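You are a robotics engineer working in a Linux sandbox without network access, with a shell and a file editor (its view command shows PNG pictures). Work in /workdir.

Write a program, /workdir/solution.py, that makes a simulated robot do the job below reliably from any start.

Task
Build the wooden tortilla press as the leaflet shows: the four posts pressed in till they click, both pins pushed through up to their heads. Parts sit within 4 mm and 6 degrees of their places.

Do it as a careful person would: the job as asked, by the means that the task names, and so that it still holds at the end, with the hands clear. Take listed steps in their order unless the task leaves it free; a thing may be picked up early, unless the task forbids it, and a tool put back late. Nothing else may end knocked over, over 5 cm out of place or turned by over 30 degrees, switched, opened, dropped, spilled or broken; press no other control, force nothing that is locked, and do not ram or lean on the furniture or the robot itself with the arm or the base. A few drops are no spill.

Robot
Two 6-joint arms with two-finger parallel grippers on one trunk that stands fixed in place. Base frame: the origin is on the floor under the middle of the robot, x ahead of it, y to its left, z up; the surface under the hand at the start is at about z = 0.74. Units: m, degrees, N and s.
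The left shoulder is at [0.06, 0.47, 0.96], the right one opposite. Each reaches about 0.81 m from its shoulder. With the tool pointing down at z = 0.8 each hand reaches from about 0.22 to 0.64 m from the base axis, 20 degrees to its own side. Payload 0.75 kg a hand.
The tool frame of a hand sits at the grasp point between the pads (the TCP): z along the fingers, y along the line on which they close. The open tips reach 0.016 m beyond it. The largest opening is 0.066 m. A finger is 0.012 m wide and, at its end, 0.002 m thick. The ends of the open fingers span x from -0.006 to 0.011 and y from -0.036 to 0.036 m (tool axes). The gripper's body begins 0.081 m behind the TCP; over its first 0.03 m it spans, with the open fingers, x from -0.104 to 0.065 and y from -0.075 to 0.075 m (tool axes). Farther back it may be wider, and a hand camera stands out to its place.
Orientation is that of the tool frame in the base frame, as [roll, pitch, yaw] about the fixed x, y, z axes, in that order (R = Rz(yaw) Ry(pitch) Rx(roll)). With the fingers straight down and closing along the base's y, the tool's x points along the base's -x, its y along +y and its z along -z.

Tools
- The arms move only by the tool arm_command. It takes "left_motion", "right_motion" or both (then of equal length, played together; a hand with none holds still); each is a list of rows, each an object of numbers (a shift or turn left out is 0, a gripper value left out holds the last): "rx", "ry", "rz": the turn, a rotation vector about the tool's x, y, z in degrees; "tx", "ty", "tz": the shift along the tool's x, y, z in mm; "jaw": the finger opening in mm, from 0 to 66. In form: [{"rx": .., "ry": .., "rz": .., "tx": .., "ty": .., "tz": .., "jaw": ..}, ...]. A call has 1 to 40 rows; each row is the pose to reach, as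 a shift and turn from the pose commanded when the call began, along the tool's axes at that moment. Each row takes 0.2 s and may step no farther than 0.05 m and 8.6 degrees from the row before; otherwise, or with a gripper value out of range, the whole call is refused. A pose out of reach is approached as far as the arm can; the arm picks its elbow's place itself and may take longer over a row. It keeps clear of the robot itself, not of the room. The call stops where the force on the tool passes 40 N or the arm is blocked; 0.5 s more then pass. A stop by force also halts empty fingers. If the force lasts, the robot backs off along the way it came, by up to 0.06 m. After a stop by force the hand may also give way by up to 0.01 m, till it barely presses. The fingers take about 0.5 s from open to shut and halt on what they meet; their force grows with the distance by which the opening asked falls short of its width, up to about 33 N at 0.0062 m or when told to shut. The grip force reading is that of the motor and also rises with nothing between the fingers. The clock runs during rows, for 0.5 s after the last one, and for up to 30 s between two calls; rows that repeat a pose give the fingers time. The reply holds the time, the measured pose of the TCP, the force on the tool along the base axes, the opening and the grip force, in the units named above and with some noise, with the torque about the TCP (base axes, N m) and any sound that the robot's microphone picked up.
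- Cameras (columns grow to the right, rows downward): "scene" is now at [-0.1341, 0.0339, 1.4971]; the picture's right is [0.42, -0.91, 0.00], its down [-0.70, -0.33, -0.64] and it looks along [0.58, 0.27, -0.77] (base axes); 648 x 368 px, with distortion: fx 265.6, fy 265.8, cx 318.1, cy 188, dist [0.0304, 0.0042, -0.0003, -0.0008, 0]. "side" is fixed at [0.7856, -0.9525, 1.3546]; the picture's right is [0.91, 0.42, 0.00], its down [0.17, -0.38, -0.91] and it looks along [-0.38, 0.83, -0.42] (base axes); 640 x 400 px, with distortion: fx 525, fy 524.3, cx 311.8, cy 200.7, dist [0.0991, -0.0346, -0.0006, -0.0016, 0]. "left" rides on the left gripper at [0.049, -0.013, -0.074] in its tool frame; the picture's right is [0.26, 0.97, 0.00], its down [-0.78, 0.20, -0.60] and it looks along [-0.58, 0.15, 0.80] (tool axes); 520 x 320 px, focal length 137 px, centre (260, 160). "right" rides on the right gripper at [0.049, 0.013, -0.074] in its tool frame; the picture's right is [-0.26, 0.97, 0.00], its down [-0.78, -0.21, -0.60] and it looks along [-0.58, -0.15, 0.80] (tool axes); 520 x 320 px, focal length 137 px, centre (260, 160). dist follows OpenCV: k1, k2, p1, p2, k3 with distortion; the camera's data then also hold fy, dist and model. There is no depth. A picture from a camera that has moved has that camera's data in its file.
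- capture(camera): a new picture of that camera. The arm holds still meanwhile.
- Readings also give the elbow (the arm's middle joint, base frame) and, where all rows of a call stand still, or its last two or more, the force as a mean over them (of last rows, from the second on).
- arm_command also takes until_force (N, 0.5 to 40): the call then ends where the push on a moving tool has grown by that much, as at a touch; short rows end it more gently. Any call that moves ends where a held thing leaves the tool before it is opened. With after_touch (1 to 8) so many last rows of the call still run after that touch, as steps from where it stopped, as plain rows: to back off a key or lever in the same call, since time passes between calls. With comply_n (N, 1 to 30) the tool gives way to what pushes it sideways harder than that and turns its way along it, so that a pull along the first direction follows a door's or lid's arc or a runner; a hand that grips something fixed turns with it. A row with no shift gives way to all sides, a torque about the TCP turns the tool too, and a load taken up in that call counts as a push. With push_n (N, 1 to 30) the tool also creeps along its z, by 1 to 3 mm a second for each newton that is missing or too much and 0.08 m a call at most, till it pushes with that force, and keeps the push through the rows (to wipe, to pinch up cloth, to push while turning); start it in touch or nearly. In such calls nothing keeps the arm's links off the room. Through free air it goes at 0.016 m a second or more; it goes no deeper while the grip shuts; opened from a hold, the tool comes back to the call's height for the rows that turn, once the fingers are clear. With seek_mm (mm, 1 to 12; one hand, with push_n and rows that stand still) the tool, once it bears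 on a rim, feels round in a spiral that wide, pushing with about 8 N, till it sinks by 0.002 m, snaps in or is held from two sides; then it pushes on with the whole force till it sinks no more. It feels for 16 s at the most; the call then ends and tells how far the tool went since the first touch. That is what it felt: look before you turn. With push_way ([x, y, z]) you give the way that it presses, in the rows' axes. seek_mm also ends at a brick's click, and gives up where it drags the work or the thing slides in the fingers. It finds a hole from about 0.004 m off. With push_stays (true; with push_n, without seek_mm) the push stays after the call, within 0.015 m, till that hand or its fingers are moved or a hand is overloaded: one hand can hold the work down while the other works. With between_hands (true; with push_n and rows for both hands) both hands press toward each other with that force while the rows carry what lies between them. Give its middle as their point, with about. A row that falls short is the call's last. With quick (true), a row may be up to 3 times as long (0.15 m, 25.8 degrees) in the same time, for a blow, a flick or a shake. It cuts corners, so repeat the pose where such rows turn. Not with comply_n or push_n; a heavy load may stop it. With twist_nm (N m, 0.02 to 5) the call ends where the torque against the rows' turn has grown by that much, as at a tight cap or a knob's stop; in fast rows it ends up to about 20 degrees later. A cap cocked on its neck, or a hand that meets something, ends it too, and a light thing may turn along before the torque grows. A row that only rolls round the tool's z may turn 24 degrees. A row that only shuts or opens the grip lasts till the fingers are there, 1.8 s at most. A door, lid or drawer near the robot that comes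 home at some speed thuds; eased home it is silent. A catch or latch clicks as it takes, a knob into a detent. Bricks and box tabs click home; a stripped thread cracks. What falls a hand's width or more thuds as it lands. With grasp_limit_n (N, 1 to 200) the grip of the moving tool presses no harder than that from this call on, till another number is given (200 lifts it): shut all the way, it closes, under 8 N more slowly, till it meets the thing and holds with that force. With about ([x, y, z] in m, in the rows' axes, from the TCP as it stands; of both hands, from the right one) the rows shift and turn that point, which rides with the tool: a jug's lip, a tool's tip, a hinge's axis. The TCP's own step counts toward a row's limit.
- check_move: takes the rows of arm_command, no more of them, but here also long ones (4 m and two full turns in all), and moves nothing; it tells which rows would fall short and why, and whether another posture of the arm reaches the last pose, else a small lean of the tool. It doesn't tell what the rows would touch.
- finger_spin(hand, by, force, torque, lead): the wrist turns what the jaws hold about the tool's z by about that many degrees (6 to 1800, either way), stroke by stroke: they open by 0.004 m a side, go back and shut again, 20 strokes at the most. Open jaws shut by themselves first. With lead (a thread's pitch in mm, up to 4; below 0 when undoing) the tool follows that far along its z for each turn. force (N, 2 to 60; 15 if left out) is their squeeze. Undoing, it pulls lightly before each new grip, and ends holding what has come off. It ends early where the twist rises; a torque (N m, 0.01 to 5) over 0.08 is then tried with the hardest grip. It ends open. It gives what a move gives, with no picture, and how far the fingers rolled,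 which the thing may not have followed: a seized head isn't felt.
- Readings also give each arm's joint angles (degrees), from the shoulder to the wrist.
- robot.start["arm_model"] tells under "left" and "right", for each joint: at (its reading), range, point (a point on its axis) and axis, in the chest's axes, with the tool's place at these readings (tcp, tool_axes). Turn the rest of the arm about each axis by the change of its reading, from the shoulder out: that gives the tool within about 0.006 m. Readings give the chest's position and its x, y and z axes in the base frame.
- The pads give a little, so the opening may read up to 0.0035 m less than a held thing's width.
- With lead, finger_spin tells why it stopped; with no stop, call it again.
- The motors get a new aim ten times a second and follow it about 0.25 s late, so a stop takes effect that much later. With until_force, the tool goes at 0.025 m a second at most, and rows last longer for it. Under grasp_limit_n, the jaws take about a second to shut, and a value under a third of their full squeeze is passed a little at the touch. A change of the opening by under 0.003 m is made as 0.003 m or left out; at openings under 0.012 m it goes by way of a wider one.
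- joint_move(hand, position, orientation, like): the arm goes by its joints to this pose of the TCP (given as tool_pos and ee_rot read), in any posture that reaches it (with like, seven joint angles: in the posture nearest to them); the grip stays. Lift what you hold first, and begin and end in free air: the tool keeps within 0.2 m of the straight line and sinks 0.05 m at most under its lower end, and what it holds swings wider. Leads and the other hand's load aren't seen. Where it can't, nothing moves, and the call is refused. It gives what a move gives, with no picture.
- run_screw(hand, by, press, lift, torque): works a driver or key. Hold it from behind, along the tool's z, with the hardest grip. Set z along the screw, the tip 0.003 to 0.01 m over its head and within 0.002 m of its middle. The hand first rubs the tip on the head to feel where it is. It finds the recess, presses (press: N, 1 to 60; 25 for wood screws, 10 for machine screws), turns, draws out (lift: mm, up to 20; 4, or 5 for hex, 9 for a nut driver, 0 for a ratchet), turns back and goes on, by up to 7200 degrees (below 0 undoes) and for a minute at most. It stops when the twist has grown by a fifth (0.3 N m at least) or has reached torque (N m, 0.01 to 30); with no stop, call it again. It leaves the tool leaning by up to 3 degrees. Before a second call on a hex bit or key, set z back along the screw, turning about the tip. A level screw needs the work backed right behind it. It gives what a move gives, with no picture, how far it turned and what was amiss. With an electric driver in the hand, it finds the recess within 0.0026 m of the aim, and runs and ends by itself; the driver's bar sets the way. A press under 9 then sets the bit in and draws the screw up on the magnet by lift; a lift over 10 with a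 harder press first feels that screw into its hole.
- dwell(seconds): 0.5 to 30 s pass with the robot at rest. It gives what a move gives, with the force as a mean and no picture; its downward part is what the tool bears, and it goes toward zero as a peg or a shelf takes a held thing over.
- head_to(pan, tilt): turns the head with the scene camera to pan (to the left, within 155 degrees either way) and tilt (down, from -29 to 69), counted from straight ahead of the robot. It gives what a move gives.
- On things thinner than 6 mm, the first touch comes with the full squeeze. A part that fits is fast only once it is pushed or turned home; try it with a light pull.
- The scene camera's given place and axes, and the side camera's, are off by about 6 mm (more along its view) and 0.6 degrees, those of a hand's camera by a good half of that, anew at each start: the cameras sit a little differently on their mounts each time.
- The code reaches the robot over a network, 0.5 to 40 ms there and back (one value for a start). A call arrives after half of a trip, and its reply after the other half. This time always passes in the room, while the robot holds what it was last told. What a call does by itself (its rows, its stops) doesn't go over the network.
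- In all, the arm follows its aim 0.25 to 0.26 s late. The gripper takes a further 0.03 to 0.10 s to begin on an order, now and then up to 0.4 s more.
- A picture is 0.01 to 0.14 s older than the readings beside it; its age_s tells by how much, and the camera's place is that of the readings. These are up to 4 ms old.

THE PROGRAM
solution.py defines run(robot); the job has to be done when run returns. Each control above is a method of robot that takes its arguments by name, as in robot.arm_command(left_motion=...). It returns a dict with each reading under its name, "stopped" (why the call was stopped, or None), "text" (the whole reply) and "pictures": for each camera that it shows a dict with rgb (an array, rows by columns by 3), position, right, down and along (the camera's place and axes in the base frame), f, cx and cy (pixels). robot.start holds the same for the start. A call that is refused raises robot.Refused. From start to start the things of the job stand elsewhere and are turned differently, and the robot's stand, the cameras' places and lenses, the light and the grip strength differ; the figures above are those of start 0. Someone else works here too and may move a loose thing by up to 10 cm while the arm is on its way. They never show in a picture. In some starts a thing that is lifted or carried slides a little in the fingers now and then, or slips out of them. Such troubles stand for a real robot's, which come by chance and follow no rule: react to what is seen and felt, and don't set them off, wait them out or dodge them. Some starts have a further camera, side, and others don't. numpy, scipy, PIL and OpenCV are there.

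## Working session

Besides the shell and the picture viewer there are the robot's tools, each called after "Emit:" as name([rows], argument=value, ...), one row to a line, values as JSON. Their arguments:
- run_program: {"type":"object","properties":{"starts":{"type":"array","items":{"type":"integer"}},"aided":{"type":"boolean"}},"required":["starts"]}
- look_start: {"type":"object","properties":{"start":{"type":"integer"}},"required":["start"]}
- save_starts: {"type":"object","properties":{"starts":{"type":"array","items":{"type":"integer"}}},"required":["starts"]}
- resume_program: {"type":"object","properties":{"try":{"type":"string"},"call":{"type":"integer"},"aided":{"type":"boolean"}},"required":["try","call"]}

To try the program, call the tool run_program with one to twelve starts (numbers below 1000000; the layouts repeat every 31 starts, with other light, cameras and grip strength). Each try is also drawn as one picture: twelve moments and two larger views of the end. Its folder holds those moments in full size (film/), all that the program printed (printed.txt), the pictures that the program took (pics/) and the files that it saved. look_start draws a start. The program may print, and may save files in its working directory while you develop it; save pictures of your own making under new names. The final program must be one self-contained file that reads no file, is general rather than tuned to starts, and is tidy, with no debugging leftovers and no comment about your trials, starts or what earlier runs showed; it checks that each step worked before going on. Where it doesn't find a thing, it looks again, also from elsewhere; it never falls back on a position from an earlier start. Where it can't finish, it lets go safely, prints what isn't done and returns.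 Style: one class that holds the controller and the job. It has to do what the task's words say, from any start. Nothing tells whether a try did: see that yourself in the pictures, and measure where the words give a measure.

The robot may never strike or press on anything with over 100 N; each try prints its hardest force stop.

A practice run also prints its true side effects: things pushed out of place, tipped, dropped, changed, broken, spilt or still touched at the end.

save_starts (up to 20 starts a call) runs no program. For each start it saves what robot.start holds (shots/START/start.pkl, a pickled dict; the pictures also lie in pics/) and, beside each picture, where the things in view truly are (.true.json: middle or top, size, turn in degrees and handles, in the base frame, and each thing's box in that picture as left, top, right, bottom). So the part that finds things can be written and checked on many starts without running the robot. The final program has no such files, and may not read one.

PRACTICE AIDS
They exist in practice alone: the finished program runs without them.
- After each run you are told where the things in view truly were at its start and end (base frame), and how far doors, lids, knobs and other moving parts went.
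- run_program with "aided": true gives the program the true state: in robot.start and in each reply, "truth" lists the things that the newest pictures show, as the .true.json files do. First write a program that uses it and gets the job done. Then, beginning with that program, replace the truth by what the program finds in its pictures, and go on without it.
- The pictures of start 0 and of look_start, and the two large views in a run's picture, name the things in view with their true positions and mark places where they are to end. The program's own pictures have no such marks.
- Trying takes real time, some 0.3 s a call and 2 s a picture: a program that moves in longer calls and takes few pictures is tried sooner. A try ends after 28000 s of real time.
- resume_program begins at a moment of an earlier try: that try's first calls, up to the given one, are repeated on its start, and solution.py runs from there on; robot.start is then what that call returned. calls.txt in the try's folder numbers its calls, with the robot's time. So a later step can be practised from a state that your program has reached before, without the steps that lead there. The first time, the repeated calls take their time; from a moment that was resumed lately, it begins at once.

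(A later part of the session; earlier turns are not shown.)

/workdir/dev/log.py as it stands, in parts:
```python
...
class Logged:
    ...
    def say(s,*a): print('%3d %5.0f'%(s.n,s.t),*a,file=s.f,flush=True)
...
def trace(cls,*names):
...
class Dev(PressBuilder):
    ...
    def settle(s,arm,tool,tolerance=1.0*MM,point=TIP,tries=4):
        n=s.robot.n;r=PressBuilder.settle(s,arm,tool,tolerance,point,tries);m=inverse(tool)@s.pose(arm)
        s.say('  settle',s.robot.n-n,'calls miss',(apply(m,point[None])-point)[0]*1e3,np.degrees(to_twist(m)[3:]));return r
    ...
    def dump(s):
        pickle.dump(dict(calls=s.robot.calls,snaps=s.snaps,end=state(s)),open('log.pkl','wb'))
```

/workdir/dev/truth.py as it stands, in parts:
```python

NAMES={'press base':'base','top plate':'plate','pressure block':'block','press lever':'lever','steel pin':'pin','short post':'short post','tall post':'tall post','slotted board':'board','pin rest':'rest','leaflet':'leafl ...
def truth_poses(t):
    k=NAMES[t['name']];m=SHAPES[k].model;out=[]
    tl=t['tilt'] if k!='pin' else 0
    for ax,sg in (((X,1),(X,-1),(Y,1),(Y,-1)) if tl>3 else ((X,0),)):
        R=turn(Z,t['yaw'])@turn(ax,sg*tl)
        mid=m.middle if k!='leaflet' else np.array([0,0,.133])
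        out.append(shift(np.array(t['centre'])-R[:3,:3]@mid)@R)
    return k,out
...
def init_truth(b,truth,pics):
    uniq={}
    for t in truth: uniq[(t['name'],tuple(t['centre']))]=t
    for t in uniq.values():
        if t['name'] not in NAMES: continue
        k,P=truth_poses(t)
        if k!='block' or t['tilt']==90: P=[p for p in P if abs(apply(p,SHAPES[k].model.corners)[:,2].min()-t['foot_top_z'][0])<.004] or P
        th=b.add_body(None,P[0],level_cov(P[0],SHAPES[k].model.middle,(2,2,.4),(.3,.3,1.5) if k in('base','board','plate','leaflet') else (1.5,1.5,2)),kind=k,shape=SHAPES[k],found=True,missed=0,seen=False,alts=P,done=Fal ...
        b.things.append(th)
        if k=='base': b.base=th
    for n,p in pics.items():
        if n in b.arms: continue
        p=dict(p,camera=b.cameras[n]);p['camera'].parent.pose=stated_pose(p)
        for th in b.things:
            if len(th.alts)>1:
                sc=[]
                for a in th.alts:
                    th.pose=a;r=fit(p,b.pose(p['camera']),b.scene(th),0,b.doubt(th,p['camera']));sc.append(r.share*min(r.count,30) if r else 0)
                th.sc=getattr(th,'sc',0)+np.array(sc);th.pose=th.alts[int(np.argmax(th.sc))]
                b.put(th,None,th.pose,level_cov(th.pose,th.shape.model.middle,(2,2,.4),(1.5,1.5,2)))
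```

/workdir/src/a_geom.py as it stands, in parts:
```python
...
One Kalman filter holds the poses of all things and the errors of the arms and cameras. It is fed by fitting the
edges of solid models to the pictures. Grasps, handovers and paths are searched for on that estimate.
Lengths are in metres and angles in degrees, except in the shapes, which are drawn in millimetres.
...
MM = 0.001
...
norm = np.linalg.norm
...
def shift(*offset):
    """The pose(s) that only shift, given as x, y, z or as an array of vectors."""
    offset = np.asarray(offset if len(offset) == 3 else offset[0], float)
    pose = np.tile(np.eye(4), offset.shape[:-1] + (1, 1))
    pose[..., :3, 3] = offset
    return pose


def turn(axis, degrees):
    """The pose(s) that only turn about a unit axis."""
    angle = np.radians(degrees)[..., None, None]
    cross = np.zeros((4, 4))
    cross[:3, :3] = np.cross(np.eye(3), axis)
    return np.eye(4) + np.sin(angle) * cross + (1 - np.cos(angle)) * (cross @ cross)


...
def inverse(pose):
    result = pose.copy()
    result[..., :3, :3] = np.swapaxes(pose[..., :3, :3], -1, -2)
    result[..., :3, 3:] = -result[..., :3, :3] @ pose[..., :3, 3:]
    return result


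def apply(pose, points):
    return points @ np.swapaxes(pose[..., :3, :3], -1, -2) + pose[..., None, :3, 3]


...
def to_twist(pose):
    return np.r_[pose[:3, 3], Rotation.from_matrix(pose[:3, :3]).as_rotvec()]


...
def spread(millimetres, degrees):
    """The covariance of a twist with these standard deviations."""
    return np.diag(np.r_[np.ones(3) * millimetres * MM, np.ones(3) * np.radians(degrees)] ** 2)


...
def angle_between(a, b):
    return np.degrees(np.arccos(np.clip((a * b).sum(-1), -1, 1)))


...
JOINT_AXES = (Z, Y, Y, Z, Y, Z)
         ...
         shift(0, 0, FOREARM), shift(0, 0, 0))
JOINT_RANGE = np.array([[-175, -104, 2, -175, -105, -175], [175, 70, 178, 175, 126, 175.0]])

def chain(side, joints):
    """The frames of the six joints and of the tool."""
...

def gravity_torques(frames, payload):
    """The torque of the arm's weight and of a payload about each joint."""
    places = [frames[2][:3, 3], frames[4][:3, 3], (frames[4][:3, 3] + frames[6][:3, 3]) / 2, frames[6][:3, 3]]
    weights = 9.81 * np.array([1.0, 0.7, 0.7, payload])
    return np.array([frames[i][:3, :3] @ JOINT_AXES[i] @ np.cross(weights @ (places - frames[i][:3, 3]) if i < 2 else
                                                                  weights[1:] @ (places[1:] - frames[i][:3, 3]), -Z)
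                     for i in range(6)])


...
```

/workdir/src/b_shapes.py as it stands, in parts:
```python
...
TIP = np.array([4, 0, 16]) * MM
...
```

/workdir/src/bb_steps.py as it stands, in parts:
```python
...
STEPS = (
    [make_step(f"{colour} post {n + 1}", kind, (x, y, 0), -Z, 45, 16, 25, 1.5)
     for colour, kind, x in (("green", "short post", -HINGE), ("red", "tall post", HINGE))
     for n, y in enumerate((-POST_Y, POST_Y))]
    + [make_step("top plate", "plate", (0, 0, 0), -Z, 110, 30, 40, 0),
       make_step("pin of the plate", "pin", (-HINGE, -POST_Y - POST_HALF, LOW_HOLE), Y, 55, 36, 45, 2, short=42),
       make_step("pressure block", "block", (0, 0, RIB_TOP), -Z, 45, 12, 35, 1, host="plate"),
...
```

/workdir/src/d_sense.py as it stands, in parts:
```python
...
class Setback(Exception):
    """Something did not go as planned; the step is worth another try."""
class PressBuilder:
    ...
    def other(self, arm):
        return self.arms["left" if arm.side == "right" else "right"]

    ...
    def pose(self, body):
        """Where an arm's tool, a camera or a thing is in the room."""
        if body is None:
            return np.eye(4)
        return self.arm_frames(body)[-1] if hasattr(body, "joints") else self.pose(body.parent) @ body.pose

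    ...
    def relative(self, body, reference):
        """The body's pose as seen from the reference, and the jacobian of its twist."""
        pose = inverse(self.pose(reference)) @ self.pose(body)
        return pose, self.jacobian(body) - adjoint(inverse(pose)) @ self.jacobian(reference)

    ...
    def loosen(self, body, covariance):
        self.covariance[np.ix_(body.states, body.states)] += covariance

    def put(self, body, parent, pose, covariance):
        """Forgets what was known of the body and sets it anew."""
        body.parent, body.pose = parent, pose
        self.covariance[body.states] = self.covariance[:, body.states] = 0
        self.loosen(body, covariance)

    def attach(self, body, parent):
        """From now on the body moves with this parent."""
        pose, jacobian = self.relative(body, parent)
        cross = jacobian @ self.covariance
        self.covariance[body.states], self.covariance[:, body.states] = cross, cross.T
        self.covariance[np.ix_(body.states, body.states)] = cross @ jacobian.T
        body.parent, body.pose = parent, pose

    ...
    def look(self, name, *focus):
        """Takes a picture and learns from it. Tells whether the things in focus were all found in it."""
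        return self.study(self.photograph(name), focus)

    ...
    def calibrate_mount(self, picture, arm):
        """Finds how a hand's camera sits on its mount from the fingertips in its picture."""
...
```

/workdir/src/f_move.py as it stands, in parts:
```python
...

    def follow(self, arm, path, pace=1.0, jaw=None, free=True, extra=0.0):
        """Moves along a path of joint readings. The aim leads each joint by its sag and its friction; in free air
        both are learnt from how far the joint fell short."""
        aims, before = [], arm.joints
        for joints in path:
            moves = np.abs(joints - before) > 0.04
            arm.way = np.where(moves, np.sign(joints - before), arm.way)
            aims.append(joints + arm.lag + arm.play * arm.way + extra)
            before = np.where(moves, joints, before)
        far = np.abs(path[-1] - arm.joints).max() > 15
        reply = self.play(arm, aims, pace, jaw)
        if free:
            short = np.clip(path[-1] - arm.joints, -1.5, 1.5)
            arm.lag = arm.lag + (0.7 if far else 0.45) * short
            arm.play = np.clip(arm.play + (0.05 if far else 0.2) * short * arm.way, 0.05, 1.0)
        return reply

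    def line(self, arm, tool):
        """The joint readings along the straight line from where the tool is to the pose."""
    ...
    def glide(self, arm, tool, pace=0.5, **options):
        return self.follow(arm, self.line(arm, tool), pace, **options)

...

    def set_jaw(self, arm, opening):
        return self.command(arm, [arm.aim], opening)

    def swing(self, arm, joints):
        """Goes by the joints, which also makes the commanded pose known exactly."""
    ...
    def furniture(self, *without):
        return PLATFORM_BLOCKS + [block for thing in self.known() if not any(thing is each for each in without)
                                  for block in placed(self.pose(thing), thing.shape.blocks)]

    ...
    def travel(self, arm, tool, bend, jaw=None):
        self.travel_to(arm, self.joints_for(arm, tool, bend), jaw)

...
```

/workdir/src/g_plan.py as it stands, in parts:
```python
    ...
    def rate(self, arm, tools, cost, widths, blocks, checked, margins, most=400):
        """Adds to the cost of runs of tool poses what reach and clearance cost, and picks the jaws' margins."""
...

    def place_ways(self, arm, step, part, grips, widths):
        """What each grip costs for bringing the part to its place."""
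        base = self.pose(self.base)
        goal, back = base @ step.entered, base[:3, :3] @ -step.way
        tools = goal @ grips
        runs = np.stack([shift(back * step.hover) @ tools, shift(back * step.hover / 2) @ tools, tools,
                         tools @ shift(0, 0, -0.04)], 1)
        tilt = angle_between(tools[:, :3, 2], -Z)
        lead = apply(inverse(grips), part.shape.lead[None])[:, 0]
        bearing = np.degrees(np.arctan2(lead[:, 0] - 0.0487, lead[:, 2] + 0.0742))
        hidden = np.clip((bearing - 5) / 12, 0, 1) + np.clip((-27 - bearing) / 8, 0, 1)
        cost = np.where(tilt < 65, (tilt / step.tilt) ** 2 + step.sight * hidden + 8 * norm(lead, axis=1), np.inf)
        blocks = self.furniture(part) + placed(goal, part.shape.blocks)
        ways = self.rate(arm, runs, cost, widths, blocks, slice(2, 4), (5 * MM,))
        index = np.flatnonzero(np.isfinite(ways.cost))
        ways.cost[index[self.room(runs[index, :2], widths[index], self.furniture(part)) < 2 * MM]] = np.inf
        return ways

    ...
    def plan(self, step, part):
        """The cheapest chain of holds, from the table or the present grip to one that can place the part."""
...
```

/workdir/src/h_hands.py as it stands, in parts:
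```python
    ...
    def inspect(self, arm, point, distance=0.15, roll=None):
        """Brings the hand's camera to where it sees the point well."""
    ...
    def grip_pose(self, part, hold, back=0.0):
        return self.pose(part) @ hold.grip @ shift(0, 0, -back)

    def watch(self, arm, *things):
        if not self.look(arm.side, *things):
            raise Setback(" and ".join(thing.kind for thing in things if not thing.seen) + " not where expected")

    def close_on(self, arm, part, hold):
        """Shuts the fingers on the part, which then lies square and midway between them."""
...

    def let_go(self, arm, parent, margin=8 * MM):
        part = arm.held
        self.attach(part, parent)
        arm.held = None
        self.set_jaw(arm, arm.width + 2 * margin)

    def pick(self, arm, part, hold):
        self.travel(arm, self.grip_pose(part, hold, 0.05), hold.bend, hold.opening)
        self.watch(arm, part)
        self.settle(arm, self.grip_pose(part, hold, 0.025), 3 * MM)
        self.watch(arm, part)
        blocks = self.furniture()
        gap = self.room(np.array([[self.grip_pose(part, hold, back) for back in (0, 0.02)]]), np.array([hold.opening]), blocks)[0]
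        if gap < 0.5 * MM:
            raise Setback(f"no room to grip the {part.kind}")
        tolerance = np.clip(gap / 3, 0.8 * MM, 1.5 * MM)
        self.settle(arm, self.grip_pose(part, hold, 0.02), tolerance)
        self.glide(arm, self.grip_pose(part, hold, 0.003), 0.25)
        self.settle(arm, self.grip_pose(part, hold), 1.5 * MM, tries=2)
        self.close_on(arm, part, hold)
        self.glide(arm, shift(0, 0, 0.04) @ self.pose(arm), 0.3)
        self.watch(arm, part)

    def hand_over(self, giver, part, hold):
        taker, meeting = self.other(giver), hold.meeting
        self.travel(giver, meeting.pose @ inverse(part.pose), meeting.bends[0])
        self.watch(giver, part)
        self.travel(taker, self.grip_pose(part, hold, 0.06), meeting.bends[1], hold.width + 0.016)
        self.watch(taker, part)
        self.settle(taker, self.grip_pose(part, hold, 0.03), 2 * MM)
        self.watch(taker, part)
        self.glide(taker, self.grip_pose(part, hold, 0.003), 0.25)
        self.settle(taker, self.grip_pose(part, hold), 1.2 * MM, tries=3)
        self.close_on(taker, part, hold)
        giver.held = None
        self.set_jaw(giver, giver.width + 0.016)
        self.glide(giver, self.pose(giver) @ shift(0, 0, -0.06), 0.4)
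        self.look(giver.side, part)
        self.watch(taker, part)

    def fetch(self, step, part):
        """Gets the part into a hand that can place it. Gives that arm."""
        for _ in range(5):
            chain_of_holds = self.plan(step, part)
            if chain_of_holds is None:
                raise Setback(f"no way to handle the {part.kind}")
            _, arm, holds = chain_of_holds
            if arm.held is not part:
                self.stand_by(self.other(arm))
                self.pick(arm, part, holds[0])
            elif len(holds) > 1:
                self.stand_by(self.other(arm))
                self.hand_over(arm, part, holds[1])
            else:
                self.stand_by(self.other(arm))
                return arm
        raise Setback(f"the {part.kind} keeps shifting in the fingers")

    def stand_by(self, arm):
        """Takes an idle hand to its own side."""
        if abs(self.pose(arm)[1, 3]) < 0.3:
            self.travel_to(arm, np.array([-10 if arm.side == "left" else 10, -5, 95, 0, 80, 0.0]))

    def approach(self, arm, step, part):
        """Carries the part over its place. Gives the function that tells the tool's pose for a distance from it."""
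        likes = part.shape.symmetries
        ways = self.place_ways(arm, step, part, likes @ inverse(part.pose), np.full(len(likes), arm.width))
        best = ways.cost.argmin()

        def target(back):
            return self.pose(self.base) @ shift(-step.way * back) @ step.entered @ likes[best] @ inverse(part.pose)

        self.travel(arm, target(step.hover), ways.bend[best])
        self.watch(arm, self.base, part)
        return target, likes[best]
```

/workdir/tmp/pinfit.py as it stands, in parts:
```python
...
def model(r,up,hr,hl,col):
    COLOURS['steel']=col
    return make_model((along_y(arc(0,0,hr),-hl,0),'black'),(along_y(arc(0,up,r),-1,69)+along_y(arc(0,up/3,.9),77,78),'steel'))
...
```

```bash
cd /workdir && sed -i 's/Y, 55, 36, 45, 2, short=42/Y, 45, 26, 45, 2, short=52/' src/bb_steps.py && python3 - <<'E'
p='src/a_geom.py';s=open(p).read()
s=s.replace('''JOINT_RANGE = np.array''','''STIFFNESS = np.radians([43, 265, 227, 10, 37, 10.4])
JOINT_RANGE = np.array''')
s=s.replace('''def gravity_torques(frames, payload):''','''def joint_torques(frames, point, force):
    """The torque about each joint of a force at a point of the hand."""
    return np.array([joint[:3, :3] @ axis @ np.cross(point - joint[:3, 3], force)
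                     for joint, axis in zip(frames, JOINT_AXES)])


def gravity_torques(frames, payload):''')
open(p,'w').write(s)

p='src/f_move.py';s=open(p).read()
s=s.replace('''    def follow(self, arm, path, pace=1.0, jaw=None, free=True, extra=0.0):
        """Moves along a path of joint readings. The aim leads each joint by its sag and its friction; in free air
        both are learnt from how far the joint fell short."""
        aims, before = [], arm.joints
''','''    def bearing(self, arm, joints, push):
        """By how much the aim has to lead the soft joints to bear the load in the hand and to push with it."""
        frames = chain(arm.side, joints)
        if not arm.held:
            return joint_torques(frames, apply(frames[-1], TIP[None])[0], push) / STIFFNESS
        shape = arm.held.shape
        centre, lead = apply(frames[-1] @ arm.held.pose, np.array([shape.centre, shape.lead]))
        return (joint_torques(frames, centre, 9.81 * shape.mass * Z) + joint_torques(frames, lead, push)) / STIFFNESS

    def follow(self, arm, path, pace=1.0, jaw=None, push=None):
        """Moves along a path of joint readings, in free air or in touch and pushing with a force. The aim leads each
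        joint by its sag and its friction; in free air both are learnt from how far the joint fell short."""
        aims, before = [], arm.joints
''')
s=s.replace('''aims.append(joints + arm.lag + arm.play * arm.way + extra)''','''aims.append(joints + arm.lag + arm.play * arm.way
                        + self.bearing(arm, joints, np.zeros(3) if push is None else push))''')
s=s.replace("        if free:\n","        if push is None:\n")
s=s.replace('''    def set_jaw(self''','''    def relax(self, arm):
        """Takes all push out of the arm where it stands."""
        arm.way = np.zeros(6)
        self.follow(arm, [arm.joints], 0.5, push=np.zeros(3))

    def set_jaw(self''')
open(p,'w').write(s)

p='src/g_plan.py';s=open(p).read()
s=s.replace('''        base = self.pose(self.base)
        goal, back = base @ step.entered, base[:3, :3] @ -step.way
''','''        host = self.pose(self.host(step))
        goal, back = host @ step.entered, host[:3, :3] @ -step.way
''')
s=s.replace('''    def place_ways(self''','''    def host(self, step):
        return next(thing for thing in self.things if thing.kind == step.host)

    def place_ways(self''')
open(p,'w').write(s)

p='src/h_hands.py';s=open(p).read()
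i=s.index('    def approach(')
s=s[:i].rstrip()+'\n'
s=s.replace('''    def pick(self, arm, part, hold):
        self.travel''','''    def take(self, arm, part, hold):
        self.travel''')
s=s.replace('''        self.close_on(arm, part, hold)
        self.glide(arm, shift(0, 0, 0.04) @ self.pose(arm), 0.3)
''','''        self.close_on(arm, part, hold)

    def pick(self, arm, part, hold):
        self.take(arm, part, hold)
        self.glide(arm, shift(0, 0, 0.04) @ self.pose(arm), 0.3)
''')
s=s.replace('''        self.watch(taker, part)
        self.settle(taker, self.grip_pose(part, hold, 0.03), 2 * MM)
        self.watch(taker, part)
''','''        self.look(taker.side, part)
        self.settle(taker, self.grip_pose(part, hold, 0.03), 2 * MM)
        self.look(taker.side, part)
''')
s=s.replace('''        self.look(giver.side, part)
        self.watch(taker, part)
''','''        self.look(giver.side, part)
        self.look(taker.side, part)
''')
s=s.replace('''    def let_go(self, arm, parent, margin=8 * MM):
        part = arm.held
        self.attach(part, parent)
        arm.held = None
        self.set_jaw(arm, arm.width + 2 * margin)
''','''    def let_go(self, arm, parent):
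        """Leaves the held part where it is and draws the hand back."""
        part, arm.held = arm.held, None
        self.relax(arm)
        self.attach(part, parent)
        self.set_jaw(arm, arm.width + 0.01)
        self.glide(arm, self.pose(arm) @ shift(0, 0, -0.04), 0.3)
''')
open(p,'w').write(s)
E
cat > src/i_fit.py <<'E'

    # ------------------------------------------------------------ fitting

    def target(self, job, back, aside=np.zeros(3)):
        """The tool's pose at which the held part is so far back from its place, and so far aside."""
        step = job.step
        return (self.pose(self.host(step)) @ shift(aside - step.way * back) @ step.place @ job.like
                @ inverse(job.part.pose))

    def offset(self, step, part):
        """Where the part's lead is from its place, in the host's axes."""
        lead = part.shape.lead[None]
        return (apply(self.relative(part, self.host(step))[0], lead) - apply(step.place, lead))[0]

    def remaining(self, job):
        return -self.offset(job.step, job.part) @ job.step.way

    def advance(self, job, back, force=0.0, aside=np.zeros(3), straight=True):
        """Moves the held part on its way in touch, with a push on top."""
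        push = self.pose(self.host(job.step))[:3, :3] @ job.step.way * force
        path = self.line(job.arm, self.target(job, back, aside))
        return self.follow(job.arm, path if straight else path[-1:], 0.2 if straight else 0.4, push=push)

    def approach(self, arm, step, part):
        """Carries the part before its place."""
        likes = part.shape.symmetries
        ways = self.place_ways(arm, step, part, likes @ inverse(part.pose), np.full(len(likes), arm.width))
        job = Record(arm=arm, step=step, part=part, like=likes[ways.cost.argmin()])
        self.travel(arm, self.target(job, step.short + step.hover), ways.bend[ways.cost.argmin()])
        self.watch(arm, self.host(step), part)
        return job

    def enter(self, job):
        """Feeds the part's lead past the rim. Where it lands on the rim it is drawn back, and tried a little aside."""
        arm, step, part = job.arm, job.step, job.part
        rim, across = step.short + step.rim, np.cross(step.way, X)
        for u, v in ((0, 0), (0, 0), (0, 1), (0, -1), (1, 0), (-1, 0)):
            lead, aside = apply(part.pose, part.shape.lead[None])[0], (u * X + v * across) * 1.3 * MM
            self.settle(arm, self.target(job, rim + 6 * MM, aside), 2 * MM, lead)
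            self.watch(arm, self.host(step), part)
            self.settle(arm, self.target(job, rim + 3 * MM, aside), 0.8 * MM, lead, 5)
            for depth, force in ((7 * MM, 0), (10 * MM, 2)):
                self.advance(job, rim - depth, force, aside)
                if self.remaining(job) < rim - 3.5 * MM:
                    self.look(arm.side, self.host(step), part)
                    if self.remaining(job) < rim - 2.5 * MM:
                        return
            self.advance(job, rim + 6 * MM, 0, aside)
        raise Setback(f"the {step.name} does not go in")

    def drive(self, job, back, forces, click=False):
        """Pushes the part on, harder and harder, till it clicks or is as far as asked."""
        for n, force in enumerate(forces):
            reply = self.advance(job, back, force, straight=n == 0)
            if "snap" in reply["text"] or (not click and self.remaining(job) < back + 1.2 * MM):
                return True
        return False

    def push_pin_home(self, step, pin):
        """Takes the entered pin by its head and pushes it through."""
        shape, tools = pin.shape, self.pose(pin) @ pin.shape.grips
        ahead = self.pose(self.base)[:3, :3] @ -self.offset(step, pin)
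        runs = np.stack([tools @ shift(0, 0, -0.05), tools, shift(ahead / 2) @ tools, shift(ahead) @ tools], 1)
        cost = np.where(shape.widths > 0.015, shape.weakness + (angle_between(tools[:, :3, 2], -Z) / 40) ** 2, np.inf)
        options = [(self.rate(arm, runs, cost, shape.widths, self.furniture(pin), slice(0, 4), (6 * MM, 4 * MM)), arm)
                   for arm in self.arms.values()]
        ways, arm = min(options, key=lambda option: option[0].cost.min())
        i = ways.cost.argmin()
        if not np.isfinite(ways.cost[i]):
            raise Setback("no hand gets at the pin's head")
        self.stand_by(self.other(arm))
        self.take(arm, pin, Record(grip=shape.grips[i], width=shape.widths[i], bend=ways.bend[i], opening=ways.opening[i]))
        roll = inverse(step.place) @ self.relative(pin, self.base)[0]
        job = Record(arm=arm, step=step, part=pin, like=turn(Y, np.degrees(np.arctan2(roll[0, 2], roll[0, 0]))))
        self.drive(job, -1 * MM, (0, 2, 4, 7, 10, 14))
        self.look(arm.side, self.base, pin)
        self.let_go(arm, self.base)
        return arm

    def fit_part(self, step, part):
        arm = self.fetch(step, part)
        job = self.approach(arm, step, part)
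        if step.kind == "plate":
            self.settle(arm, self.target(job, 0.06), 2 * MM)
        self.enter(job)
        if step.kind.endswith("post"):
            self.drive(job, 0, (4, 12, 18, 24, 30), click=True)
        elif step.kind == "pin":
            self.drive(job, step.short, (0, 2, 4, 7, 10))
        else:
            self.drive(job, 0, (3, 6, 12, 18))
        self.look(arm.side, self.host(step), part)
        self.let_go(arm, self.host(step))
        self.loosen(part, spread(1, 2))
        self.look(arm.side, self.host(step), part)
        if step.kind == "pin":
            arm = self.push_pin_home(step, part)
            self.look(arm.side, self.base, part)
        part.done = True
E
cat > dev/e3.py <<'E'

trace(PressBuilder,'pick','hand_over','approach','stand_by','enter','drive','push_pin_home','let_go','fit_part')
def _adv(s,job,back,force=0.0,aside=np.zeros(3),straight=True):
    r=PressBuilder.advance(s,job,back,force,aside,straight);a=job.arm
    s.say('  adv to %.0f F%.0f: off'%(back*1e3,force),s.offset(job.step,job.part)*1e3,'rot',np.degrees(to_twist(inverse(job.step.place@job.like)@s.relative(job.part,s.host(job.step))[0])[3:]),'F',s.pose(s.base)[:3,:3].T@a.force,'w %.1f'%(a.opening*1e3));return r
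Dev.advance=_adv
def boot(b):
    st=b.robot.start
    init_truth(b,st['truth'],st['pictures'])
    for side,arm in b.arms.items():
        b.calibrate_mount(dict(st['pictures'][side],camera=b.cameras[side]),arm)
        b.swing(arm,np.array([-10 if side=='left' else 10,-5,85,0,90,0.]))
    b.look('scene')
    for side,arm in b.arms.items():
        s=1 if side=='left' else -1
        for p,roll in(((.38,.25*s+.1*(s<0),.75),0),((.5,.1*s,.75),60*s),((.45,.45*s+.25*(s<0),.75),-60*s)):
            b.inspect(arm,np.array(p),.18,roll);b.look(side)
        b.say('cal',arm.errors[:12],arm.errors[18:]*1e3)
        b.stand_by(arm)
def retruth(b,part):
    for a in b.arms.values():
        if a.held and a.opening<a.width-.005: a.held.parent=None;a.held=None;b.say('LOST')
        try: b.glide(a,shift(0,0,.05)@b.pose(a))
        except Setback: pass
    if part.parent is not None: return
    b.look('scene');c=lambda t:apply(b.pose(t),t.shape.model.middle[None])[0]
    ts=[t for t in b.robot.truth if NAMES.get(t['name'])==part.kind and all(norm(c(o)-t['centre'])>.01 for o in b.things if o is not part)]
    if ts:
        P=min(truth_poses(ts[0])[1],key=lambda P:norm(to_twist(inverse(P)@b.pose(part))[3:]));b.put(part,None,P,spread(2,2))
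def report(b):
    b.look('scene')
    B=[t for t in b.robot.truth if t['name']=='press base']
    if not B: return
    B=truth_poses(B[0])[1][0]
    b.say('TRUE base',B[:2,3]*1e3,np.degrees(np.arctan2(B[1,0],B[0,0])).round(),[(NAMES[t['name']],(apply(inverse(B),np.array([t['centre']]))[0]*1e3).round().tolist(),t['tilt']) for t in b.robot.truth if t['name'] in NAMES and norm(np.array(t['centre'])-B[:3,3])<.16 and t['foot_top_z'][1]>.775])
def run(robot):
    b=Dev(robot)
    try:
        boot(b)
        for step in STEPS:
            for attempt in range(3):
                pl,part=min([(b.plan(step,p),p) for p in b.things if p.kind==step.kind and not p.done],key=lambda x:(x[1].parent is None,x[0][0] if x[0] else 99))
                try: b.fit_part(step,part);break
                except Setback as e: b.say('SETBACK',e);retruth(b,part)
            else: break
            b.say('DONE',step.name,b.offset(step,part)*1e3);report(b);b.dump()
    except Exception: b.say(traceback.format_exc())
    b.dump()
E
./mk dev/truth.py dev/log.py dev/e3.py && python3 -c "import solution" && grep -n "free=" src/*.py
```

```text
(no output)
```

Emit:
run_program(starts=[7,8,28,29,13,23], aided=true)

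```text
start 7: the program ran to its end; ended at 302 s after 244 calls; force stops 0; side effects: woodpress plate is still touched; picture: runs/012_start7/film.png
truly, at the start (base frame, m): press base middle [0.402, 0.11, 0.751], turned -8.0 degrees; top plate middle [0.337, 0.412, 0.763], turned 110.0 degrees; pressure block middle [0.541, -0.058, 0.757], turned -175.0 degrees; press lever middle [0.625, 0.383, 0.752], turned -55.0 degrees; steel pin middle [0.286, -0.046, 0.764], turned -89.0 degrees; steel pin middle [0.288, -0.118, 0.764], turned -89.0 degrees; short post middle [0.378, -0.215, 0.747], turned 172.0 degrees; short post middle [0.309, -0.25, 0.747], turned 74.0 degrees; tall post middle [0.557, -0.199, 0.747], turned 10.0 degrees; tall post middle [0.542, -0.341, 0.747], turned 105.0 degrees; pin rest middle [0.292, -0.082, 0.752], turned -89.0 degrees; slotted board middle [0.47, -0.19, 0.75], turned -90.0 degrees; leaflet middle [0.702, 0.042, 0.873], turned -90.0 degrees
truly, at the end (base frame, m): press base middle [0.401, 0.11, 0.751], turned -8.0 degrees; top plate middle [0.386, 0.114, 0.946], turned -8.0 degrees; pressure block middle [0.541, -0.058, 0.757], turned -175.0 degrees; press lever middle [0.625, 0.383, 0.752], turned -55.0 degrees; steel pin middle [0.286, -0.046, 0.764], turned -89.0 degrees; steel pin middle [0.288, -0.118, 0.764], turned -89.0 degrees; short post middle [0.304, 0.147, 0.777], turned 172.0 degrees; short post middle [0.297, 0.101, 0.777], turned 172.0 degrees; tall post middle [0.505, 0.12, 0.802], turned -8.0 degrees; tall post middle [0.499, 0.073, 0.802], turned 172.0 degrees; pin rest middle [0.292, -0.082, 0.752], turned -89.0 degrees; leaflet middle [0.702, 0.042, 0.873], turned -90.0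 degrees; slotted board middle [0.47, -0.19, 0.75], turned -90.0 degrees

start 8: the program ran to its end; ended at 333 s after 262 calls; force stops 0; side effects: woodpress plate is still touched; picture: runs/012_start8/film.png
truly, at the start (base frame, m): press base middle [0.364, 0.187, 0.751], turned -109.0 degrees; top plate middle [0.311, 0.512, 0.763], turned -94.0 degrees; pressure block middle [0.388, -0.159, 0.757], turned -84.0 degrees; press lever middle [0.595, 0.476, 0.752], turned 139.0 degrees; steel pin middle [0.299, -0.026, 0.764], turned -119.0 degrees; steel pin middle [0.264, -0.088, 0.764], turned -119.0 degrees; short post middle [0.325, -0.248, 0.747], turned -143.0 degrees; short post middle [0.537, 0.104, 0.747], turned -179.0 degrees; tall post middle [0.555, 0.265, 0.747], turned 127.0 degrees; tall post middle [0.611, -0.111, 0.747], turned 94.0 degrees; pin rest middle [0.286, -0.06, 0.752], turned -119.0 degrees; slotted board middle [0.485, -0.123, 0.75], turned -97.0 degrees; leaflet middle [0.739, 0.145, 0.873], turned -84.0 degrees
truly, at the end (base frame, m): press base middle [0.364, 0.185, 0.751], turned -109.0 degrees; top plate middle [0.37, 0.202, 0.945], turned -109.0 degrees; pressure block middle [0.388, -0.159, 0.757], turned -84.0 degrees; press lever middle [0.595, 0.476, 0.752], turned 139.0 degrees; steel pin middle [0.299, -0.026, 0.764], turned -119.0 degrees; steel pin middle [0.264, -0.088, 0.764], turned -119.0 degrees; short post middle [0.375, 0.289, 0.777], turned 71.0 degrees; short post middle [0.419, 0.273, 0.777], turned 70.0 degrees; tall post middle [0.352, 0.081, 0.802], turned 71.0 degrees; tall post middle [0.308, 0.097, 0.802], turned -110.0 degrees; pin rest middle [0.286, -0.06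, 0.752], turned -119.0 degrees; leaflet middle [0.739, 0.145, 0.873], turned -84.0 degrees; slotted board middle [0.485, -0.123, 0.75], turned -97.0 degrees

start 28: the program ran to its end; ended at 400 s after 318 calls; force stops 0; side effects: woodpress plate is still touched; picture: runs/012_start28/film.png
truly, at the start (base frame, m): press base middle [0.319, 0.07, 0.751], turned 89.0 degrees; top plate middle [0.354, 0.367, 0.763], turned 180.0 degrees; pressure block middle [0.567, -0.166, 0.757], turned -71.0 degrees; press lever middle [0.518, 0.253, 0.752], turned -78.0 degrees; steel pin middle [0.336, -0.137, 0.764], turned -103.0 degrees; steel pin middle [0.319, -0.206, 0.764], turned -103.0 degrees; short post middle [0.367, -0.336, 0.747], turned 81.0 degrees; short post middle [0.5, 0.04, 0.747], turned 137.0 degrees; tall post middle [0.592, -0.297, 0.747], turned 29.0 degrees; tall post middle [0.549, -0.037, 0.747], turned 118.0 degrees; slotted board middle [0.47, -0.19, 0.75], turned -90.0 degrees; pin rest middle [0.332, -0.173, 0.752], turned -103.0 degrees
truly, at the end (base frame, m): press base middle [0.319, 0.07, 0.751], turned 89.0 degrees; top plate middle [0.319, 0.055, 0.946], turned 90.0 degrees; pressure block middle [0.567, -0.166, 0.757], turned -71.0 degrees; press lever middle [0.518, 0.253, 0.752], turned -78.0 degrees; steel pin middle [0.336, -0.137, 0.764], turned -103.0 degrees; steel pin middle [0.319, -0.206, 0.764], turned -103.0 degrees; short post middle [0.342, -0.032, 0.777], turned -90.0 degrees; short post middle [0.295, -0.031, 0.777], turned -90.0 degrees; tall post middle [0.344, 0.171, 0.802], turned -90.0 degrees; tall post middle [0.297, 0.172, 0.802], turned 90.0 degrees; pin rest middle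 [0.332, -0.173, 0.752], turned -103.0 degrees; slotted board middle [0.47, -0.19, 0.75], turned -90.0 degrees; leaflet middle [0.712, 0.003, 0.873], turned -90.0 degrees

start 29: the program ran to its end; ended at 355 s after 281 calls; force stops 0; side effects: woodpress plate is still touched; picture: runs/012_start29/film.png
truly, at the start (base frame, m): press base middle [0.448, 0.246, 0.751], turned -91.0 degrees; top plate middle [0.422, 0.597, 0.763], turned -101.0 degrees; pressure block middle [0.586, 0.21, 0.757], turned -38.0 degrees; press lever middle [0.374, 0.428, 0.752], turned 173.0 degrees; steel pin middle [0.357, 0.017, 0.764], turned -82.0 degrees; steel pin middle [0.368, -0.054, 0.764], turned -81.0 degrees; short post middle [0.296, 0.142, 0.747], turned 173.0 degrees; short post middle [0.516, -0.207, 0.747], turned 44.0 degrees; tall post middle [0.582, 0.322, 0.747], turned 175.0 degrees; tall post middle [0.362, -0.215, 0.747], turned 65.0 degrees; pin rest middle [0.367, -0.018, 0.752], turned -82.0 degrees; slotted board middle [0.52, -0.04, 0.75], turned -90.0 degrees
truly, at the end (base frame, m): press base middle [0.447, 0.246, 0.751], turned -91.0 degrees; top plate middle [0.449, 0.262, 0.944], turned -90.0 degrees; pressure block middle [0.586, 0.21, 0.757], turned -38.0 degrees; press lever middle [0.374, 0.428, 0.752], turned 173.0 degrees; steel pin middle [0.357, 0.017, 0.764], turned -82.0 degrees; steel pin middle [0.368, -0.054, 0.764], turned -81.0 degrees; short post middle [0.472, 0.348, 0.777], turned -90.0 degrees; short post middle [0.425, 0.348, 0.778], turned -91.0 degrees; tall post middle [0.47, 0.145, 0.802], turned -90.0 degrees; tall post middle [0.423, 0.145, 0.802], turned -90.0 degrees; leaflet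 middle [0.756, 0.335, 0.873], turned -91.0 degrees; pin rest middle [0.367, -0.018, 0.752], turned -82.0 degrees; slotted board middle [0.52, -0.04, 0.75], turned -90.0 degrees

start 13: the program ran to its end; ended at 122 s after 101 calls; force stops 0; side effects: none; picture: runs/012_start13/film.png
truly, at the start (base frame, m): press base middle [0.412, 0.281, 0.751], turned 173.0 degrees; top plate middle [0.365, 0.552, 0.763], turned 108.0 degrees; pressure block middle [0.384, -0.042, 0.757], turned -94.0 degrees; press lever middle [0.549, 0.567, 0.752], turned -85.0 degrees; steel pin middle [0.305, 0.066, 0.764], turned -90.0 degrees; steel pin middle [0.305, -0.006, 0.764], turned -90.0 degrees; short post middle [0.274, -0.094, 0.747], turned -122.0 degrees; short post middle [0.588, -0.082, 0.747], turned 156.0 degrees; tall post middle [0.352, 0.143, 0.747], turned 66.0 degrees; tall post middle [0.367, -0.173, 0.747], turned 164.0 degrees; pin rest middle [0.31, 0.03, 0.752], turned -90.0 degrees; slotted board middle [0.47, 0.01, 0.75], turned -90.0 degrees; leaflet middle [0.719, 0.322, 0.873], turned -92.0 degrees
truly, at the end (base frame, m): press base middle [0.412, 0.281, 0.751], turned 173.0 degrees; top plate middle [0.365, 0.552, 0.763], turned 108.0 degrees; pressure block middle [0.384, -0.042, 0.757], turned -94.0 degrees; press lever middle [0.549, 0.567, 0.752], turned -85.0 degrees; steel pin middle [0.305, 0.066, 0.764], turned -90.0 degrees; steel pin middle [0.305, -0.006, 0.764], turned -90.0 degrees; short post middle [0.515, 0.292, 0.777], turned 173.0 degrees; short post middle [0.588, -0.082, 0.747], turned 156.0 degrees; tall post middle [0.352, 0.143, 0.747], turned 66.0 degrees; tall post middle [0.367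, -0.173, 0.747], turned 164.0 degrees; slotted board middle [0.47, 0.01, 0.75], turned -90.0 degrees; pin rest middle [0.31, 0.03, 0.752], turned -90.0 degrees; leaflet middle [0.719, 0.322, 0.873], turned -92.0 degrees

start 23: the program ran to its end; ended at 64 s after 40 calls; force stops 0; side effects: none; picture: runs/012_start23/film.png
truly, at the start (base frame, m): press base middle [0.412, 0.182, 0.751], turned -93.0 degrees; top plate middle [0.344, 0.45, 0.763], turned -83.0 degrees; pressure block middle [0.386, -0.329, 0.757], turned -152.0 degrees; press lever middle [0.597, 0.468, 0.752], turned 89.0 degrees; steel pin middle [0.317, -0.079, 0.764], turned -92.0 degrees; steel pin middle [0.315, -0.15, 0.764], turned -92.0 degrees; short post middle [0.381, -0.23, 0.747], turned 83.0 degrees; short post middle [0.594, 0.061, 0.747], turned -116.0 degrees; tall post middle [0.461, -0.008, 0.747], turned -88.0 degrees; tall post middle [0.662, -0.257, 0.747], turned -72.0 degrees; pin rest middle [0.321, -0.115, 0.752], turned -92.0 degrees; slotted board middle [0.52, -0.14, 0.75], turned -90.0 degrees
truly, at the end (base frame, m): press base middle [0.412, 0.182, 0.751], turned -93.0 degrees; top plate middle [0.344, 0.45, 0.763], turned -83.0 degrees; pressure block middle [0.386, -0.329, 0.757], turned -152.0 degrees; press lever middle [0.597, 0.468, 0.752], turned 89.0 degrees; steel pin middle [0.317, -0.079, 0.764], turned -92.0 degrees; steel pin middle [0.315, -0.15, 0.764], turned -92.0 degrees; short post middle [0.378, -0.233, 0.747], turned 87.0 degrees; short post middle [0.594, 0.061, 0.747], turned -116.0 degrees; tall post middle [0.461, -0.008, 0.747], turned -88.0 degrees; tall post middle [0.662, -0.257, 0.747],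 turned -72.0 degrees; pin rest middle [0.321, -0.115, 0.752], turned -92.0 degrees; slotted board middle [0.52, -0.14, 0.75], turned -90.0 degrees
```

```bash
cd /workdir; for s in 7 8 28 29 13 23; do echo "== $s"; grep -E "SETBACK|DONE|Error|!!" runs/012_start$s/log.txt | cut -c1-150 | uniq -f2; done; tail -25 runs/012_start7/log.txt | cut -c1-200; tail -25 runs/012_start23/log.txt | cut -c1-200
```

```text
== 7
 63    86    !! arm_command None ['heard: snap']
 68    90 DONE green post 1 [ 1.5  0.5 -1. ]
107   138    !! arm_command None ['heard: snap']
112   142 DONE green post 2 [ 1.7 -0.8  0.2]
150   190    !! arm_command None ['heard: snap']
155   195 DONE red post 1 [-0.3  0.5  0.4]
215   265    !! arm_command None ['heard: snap']
220   269 DONE red post 2 [-1.4  0.8 -2.4]
234   289    SETBACK in approach : base not where expected
234   289    SETBACK in fit_part : base not where expected
234   289 SETBACK base not where expected
238   294    SETBACK in approach : base not where expected
238   294    SETBACK in fit_part : base not where expected
238   294 SETBACK base not where expected
242   298    SETBACK in approach : base not where expected
242   298    SETBACK in fit_part : base not where expected
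242   298 SETBACK base not where expected
== 8
 65    81    !! arm_command None ['heard: snap']
 70    85 DONE green post 1 [ 0.7  0.4 -1. ]
138   173    !! arm_command None ['heard: snap']
143   176 DONE green post 2 [-0.1  0.2 -0.7]
187   240    !! arm_command None ['heard: snap']
192   244 DONE red post 1 [ 0.2  0.1 -0.6]
233   297    !! arm_command None ['heard: snap']
238   301 DONE red post 2 [-0.2  0.1 -1.3]
252   321    SETBACK in approach : base not where expected
252   321    SETBACK in fit_part : base not where expected
252   321 SETBACK base not where expected
256   325    SETBACK in approach : base not where expected
256   325    SETBACK in fit_part : base not where expected
256   325 SETBACK base not where expected
260   330    SETBACK in approach : base not where expected
260   330    SETBACK in fit_part : base not where expected
260   330 SETBACK base not where expected
== 28
 93   113    !! arm_command None ['heard: snap']
 98   117 DONE green post 1 [ 1.2  0.5 -2.5]
102   127    SETBACK in pick : short post not where expected
102   127    SETBACK in fit_part : short post not where expected
102   127 SETBACK short post not where expected
172   214    !! arm_command None ['heard: snap']
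177   218 DONE green post 2 [-0.6  0.5  0.6]
235   288    !! arm_command None ['heard: snap']
240   292 DONE red post 1 [ 0.4  0.2 -0.5]
244   300    SETBACK in pick : tall post not where expected
244   300    SETBACK in fit_part : tall post not where expected
244   300 SETBACK tall post not where expected
288   362    !! arm_command None ['heard: snap']
293   366 DONE red post 2 [-0.4  0.1 -0.2]
308   388    SETBACK in approach : base not where expected
308   388    SETBACK in fit_part : base not where expected
308   388 SETBACK base not where expected
312   393    SETBACK in approach : base not where expected
312   393    SETBACK in fit_part : base not where expected
312   393 SETBACK base not where expected
316   397    SETBACK in approach : base not where expected
316   397    SETBACK in fit_part : base not where expected
316   397 SETBACK base not where expected
== 29
 20    36    SETBACK in pick : short post not where expected
 20    36    SETBACK in fit_part : short post not where expected
 20    36 SETBACK short post not where expected
 83   105 DONE green post 1 [-1.2 -0.1 -0.9]
126   157    !! arm_command None ['heard: snap']
131   161 DONE green post 2 [-0.9 -0.4 -1.9]
180   224    !! arm_command None ['heard: snap']
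185   228 DONE red post 1 [-0.9  2.7 -1.4]
251   316    !! arm_command None ['heard: snap']
256   320 DONE red post 2 [-0.3 -0.5 -0.3]
271   343    SETBACK in approach : base not where expected
271   343    SETBACK in fit_part : base not where expected
271   343 SETBACK base not where expected
275   347    SETBACK in approach : base not where expected
275   347    SETBACK in fit_part : base not where expected
275   347 SETBACK base not where expected
279   352    SETBACK in approach : base not where expected
279   352    SETBACK in fit_part : base not where expected
279   352 SETBACK base not where expected
== 13
 77    96    !! arm_command None ['heard: snap']
 82   100 DONE green post 1 [-1.  -1.  -2.3]
 83   100    SETBACK in fit_part : no way to handle the short post
 83   100 SETBACK no way to handle the short post
 91   112    SETBACK in pick : no room to grip the short post
 91   112    SETBACK in fit_part : no room to grip the short post
 91   112 SETBACK no room to grip the short post
 98   118    SETBACK in pick : no room to grip the short post
 98   118    SETBACK in fit_part : no room to grip the short post
 98   118 SETBACK no room to grip the short post
== 23
 26    41    !! arm_command stopped in row 5 (right hand): the held thing left the tool; the commanded pose is now the measured one []
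 26    41    SETBACK in pick : stopped in row 5 (right hand): the held thing left the tool; the commanded pose is now the measured one
 26    41    SETBACK in fit_part : stopped in row 5 (right hand): the held thing left the tool; the commanded pose is now the measured one
 26    41 SETBACK stopped in row 5 (right hand): the held thing left the tool; the commanded pose is now the measured one
 32    54    SETBACK in pick : short post not where expected
 32    54    SETBACK in fit_part : short post not where expected
 32    54 SETBACK short post not where expected
 37    62    SETBACK in pick : short post not where expected
 37    62    SETBACK in fit_part : short post not where expected
 37    62 SETBACK short post not where expected
226   277   settle 1 calls miss [-0.1  0.6 -0.6] [-0.1  0.  -0.2]
228   278   settle 1 calls miss [ 0.8 -0.7 -0.1] [ 0.3  0.1 -0.3]
228   278   close: miss [ 0.8 -0.6 -0.   0.3  0.1 -0.3] grip at [-10.   0.  37.] z [ 0.  0. -1.] w 0.03
229   280   closed 29.7 33.2
231   282   look left *plate:0.89/262(0.8mm 0.5d) tall_post:0.43/67
231   282 stand_by right
231   282 approach left top plate plate
234   289   look left *plate:0.86/264(0.4mm 0.2d) *base:none
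234   289    SETBACK in approach : base not where expected
234   289    SETBACK in fit_part : base not where expected
234   289 SETBACK base not where expected
236   292 fit_part top plate plate
236   292 stand_by right
236   292 approach left top plate plate
238   294   look left *plate:0.87/263(0.2mm 0.1d) *base:none
238   294    SETBACK in approach : base not where expected
238   294    SETBACK in fit_part : base not where expected
238   294 SETBACK base not where expected
240   297 fit_part top plate plate
240   297 stand_by right
240   297 approach left top plate plate
242   298   look left *plate:0.90/263(0.1mm 0.1d) *base:none
242   298    SETBACK in approach : base not where expected
242   298    SETBACK in fit_part : base not where expected
242   298 SETBACK base not where expected
 24    39   settle 1 calls miss [ 0.5 -0.2  0.2] [0.1 0.  0.4]
 24    39   close: miss [ 0.5 -0.2  0.2  0.1  0.   0.4] grip at [ 0. 12.  3.] z [-0. -1. -0.] w 0.03
 25    40   closed 29.0 32.5
 26    41    !! arm_command stopped in row 5 (right hand): the held thing left the tool; the commanded pose is now the measured one []
 26    41    SETBACK in pick : stopped in row 5 (right hand): the held thing left the tool; the commanded pose is now the measured one
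 26    41    SETBACK in fit_part : stopped in row 5 (right hand): the held thing left the tool; the commanded pose is now the measured one
 26    41 SETBACK stopped in row 5 (right hand): the held thing left the tool; the commanded pose is now the measured one
 27    42 LOST
 29    44   look scene 
 29    44 fit_part green post 1 short post
 29    44 stand_by left
 29    44 pick right short post 
 32    54   look right *short_post:0.28/93(6.6mm 1.3d)
 32    54    SETBACK in pick : short post not where expected
 32    54    SETBACK in fit_part : short post not where expected
 32    54 SETBACK short post not where expected
 35    57   look scene 
 35    57 fit_part green post 1 short post
 35    57 stand_by left
 35    57 pick right short post 
 37    62   look right *short_post:0.31/95(6.6mm 1.4d)
 37    62    SETBACK in pick : short post not where expected
 37    62    SETBACK in fit_part : short post not where expected
 37    62 SETBACK short post not where expected
 40    64   look scene 
```

```bash
cd /workdir && for s in 7 8 28 29; do echo "== $s"; grep -E "enter|adv to|snap|DONE" runs/012_start$s/log.txt | cut -c1-150 | awk '/enter/{printf "\n"} /adv/{printf "%s/%s[%s] ", $5,$6,substr($0,index($0,"[")+1,15)} /snap/{printf "SNAP "}' ; done; F=1 W=0 N=3 ./py dev/view.py 012_start7:234:all 012_start8:252:all 012_start28:308:all 012_start29:271:all 012_start23:32:all 012_start13:91:all
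```

```text
== 7

9/F0:[ 2.4 -1.8 15.8]] 6/F2:[ 2.7 -2.1 15.7]] 22/F0:[ 0.8 -1.6 23.2]] 9/F0:[ 1.  1. 10.] ro] 0/F4:[0.3 1.  0.9] ro] 0/F12:[0.4 1.1 0.7] ro] 0/F18:[0.7 1.2 0.5] ro] SNAP 0/F24:[ 0.8  1.5 -0.4]] 
9/F0:[ 0.1 -0.4 10. ]] 0/F4:[ 0.8 -0.3  2.7]] SNAP 0/F12:[0.5 0.2 1.7] ro] 
9/F0:[-0.1 -0.2 11.6]] SNAP 0/F4:[0.2 1.  0.5] ro] 
9/F0:[ 3.  -1.8 16.6]] 6/F2:[ 4.8 -2.  16.4]] 22/F0:[-1.3  1.1 18.8]] 9/F0:[ 0.8 -0.  12.2]] 0/F4:[-0.6  1.5 -0. ]] 0/F12:[-0.6  1.7 -0.3]] 0/F18:[ 0.3  1.3 -0.7]] SNAP 0/F24:[ 0.5  1.4 -1.4]] == 8

9/F0:[ 0.6  2.9 15.7]] 6/F2:[ 0.4  2.8 15.8]] 22/F0:[ 0.  -0.3 23.5]] 9/F0:[0.2 0.5 9.7] ro] 0/F4:[0.7 0.6 0.6] ro] 0/F12:[0.6 0.9 0.5] ro] SNAP 0/F18:[-0.4  0.7 -0.7]] 
9/F0:[ 0.1  1.8 15. ]] 6/F2:[-0.1  5.5 14.1]] 22/F0:[ 0.9 -0.3 22.1]] 9/F0:[-0.6  0.5  9.6]] 0/F4:[-0.1 -0.1  0.8]] 0/F12:[-0.6  0.1  0.6]] SNAP 0/F18:[-0.3 -0.2 -0.1]] 
9/F0:[ 0.3 -0.3  9. ]] 0/F4:[-0.7 -0.4  0.3]] 0/F12:[-0.7 -0.2  0.1]] SNAP 0/F18:[-0.3  0.7 -0.7]] 
9/F0:[-2.1  0.6 13.9]] 6/F2:[ 0.9 -0.3  6. ]] 0/F4:[-1.1  0.4  1.2]] 0/F12:[ 0.1 -0.   1.3]] 0/F18:[ 2.3 -0.1  0.9]] SNAP 0/F24:[ 3.2  0.4 -0.5]] == 28

9/F0:[-2.4 -1.3 16.2]] 6/F2:[-2.9 -1.9 16.1]] 22/F0:[ 1.4  1.1 17.7]] 9/F0:[-2.5 -1.1 16. ]] 6/F2:[-2.6 -1.2 16.1]] 22/F0:[ 1.   0.5 20.7]] 9/F0:[-0.6 -3.4 16.3]] 6/F2:[-1.2 -3.6 16.3]] 22/F0:[ 0.5  0.5 20. ]] 9/F0:[-1.2  1.6 14.4]] 6/F2:[-1.4  1.5 14.3]] 22/F0:[ 2.6  2.4 19.6]] 9/F0:[ 0.6 -0.   9.7]] 0/F4:[ 1.1  0.3 -1.3]] SNAP 0/F12:[ 1.6  0.3 -2.1]] 
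9/F0:[ 1.5 -0.7 15.8]] 6/F2:[ 1.6 -1.1 15.7]] 22/F0:[-2.   1.  20.5]] 9/F0:[ 3.6 -0.7 15.9]] 6/F2:[ 3.7 -0.8 15.8]] 22/F0:[-0.8 -0.  20.2]] 9/F0:[ 0.2 -0.4  9.5]] 0/F4:[-0.4  0.1 -0.2]] 0/F12:[-0.6  0.1 -0.1]] 0/F18:[-0.7  0.1 -0.4]] SNAP 0/F24:[-0.9  0.2 -1.4]] 
9/F0:[-4.7 -2.7 15.7]] 6/F2:[-4.8 -3.1 15.7]] 22/F0:[ 1.1 -0.8 22. ]] 9/F0:[-0.7 -1.4 15.5]] 6/F2:[-1.1 -2.3 15.5]] 22/F0:[ 1.2  1.7 21.7]] 9/F0:[ 0.1 -0.7  9.3]] 0/F4:[0.9 0.1 0.9] ro] SNAP 0/F12:[ 0.4  0.  -0.6]] 
9/F0:[-0.2 -0.5 10. ]] 0/F4:[-0.2  0.   1.6]] 0/F12:[-0.4 -0.2  1.4]] SNAP 0/F18:[-0.1 -0.5  0.3]] == 29

9/F0:[ 0.4  3.8 14.2]] 6/F2:[ 0.9  4.8 13.9]] 22/F0:[ 0.4 -0.3 22. ]] 9/F0:[-0.4  0.6 10.6]] 0/F4:[-0.7 -0.4 -0.6]] 0/F12:[-0.9 -0.4 -0.9]] 0/F18:[-0.8 -0.5 -0.9]] 0/F24:[-0.8 -0.5 -1.1]] 0/F30:[-0.9 -0.6 -1.1]] 
9/F0:[-0.3  0.1  8.1]] 0/F4:[-0.4 -1.1 -0.6]] SNAP 0/F12:[-0.7 -1.1 -1.8]] 
9/F0:[ 1.  -1.8 15.4]] 6/F2:[ 1.7  0.9 15.1]] 22/F0:[-0.9  0.3 22. ]] 9/F0:[ 1.4  1.9 10.4]] 0/F4:[-1.  -0.9 -1. ]] 0/F12:[-0.9 -1.  -1.3]] SNAP 0/F18:[-0.8 -0.6 -2.3]] 
9/F0:[-0.1 -0.4  8.8]] 0/F4:[-0.7 -1.9  1.2]] 0/F12:[-0.4 -1.7  0.9]] SNAP 0/F18:[-0.  -0.7 -0. ]] 
```

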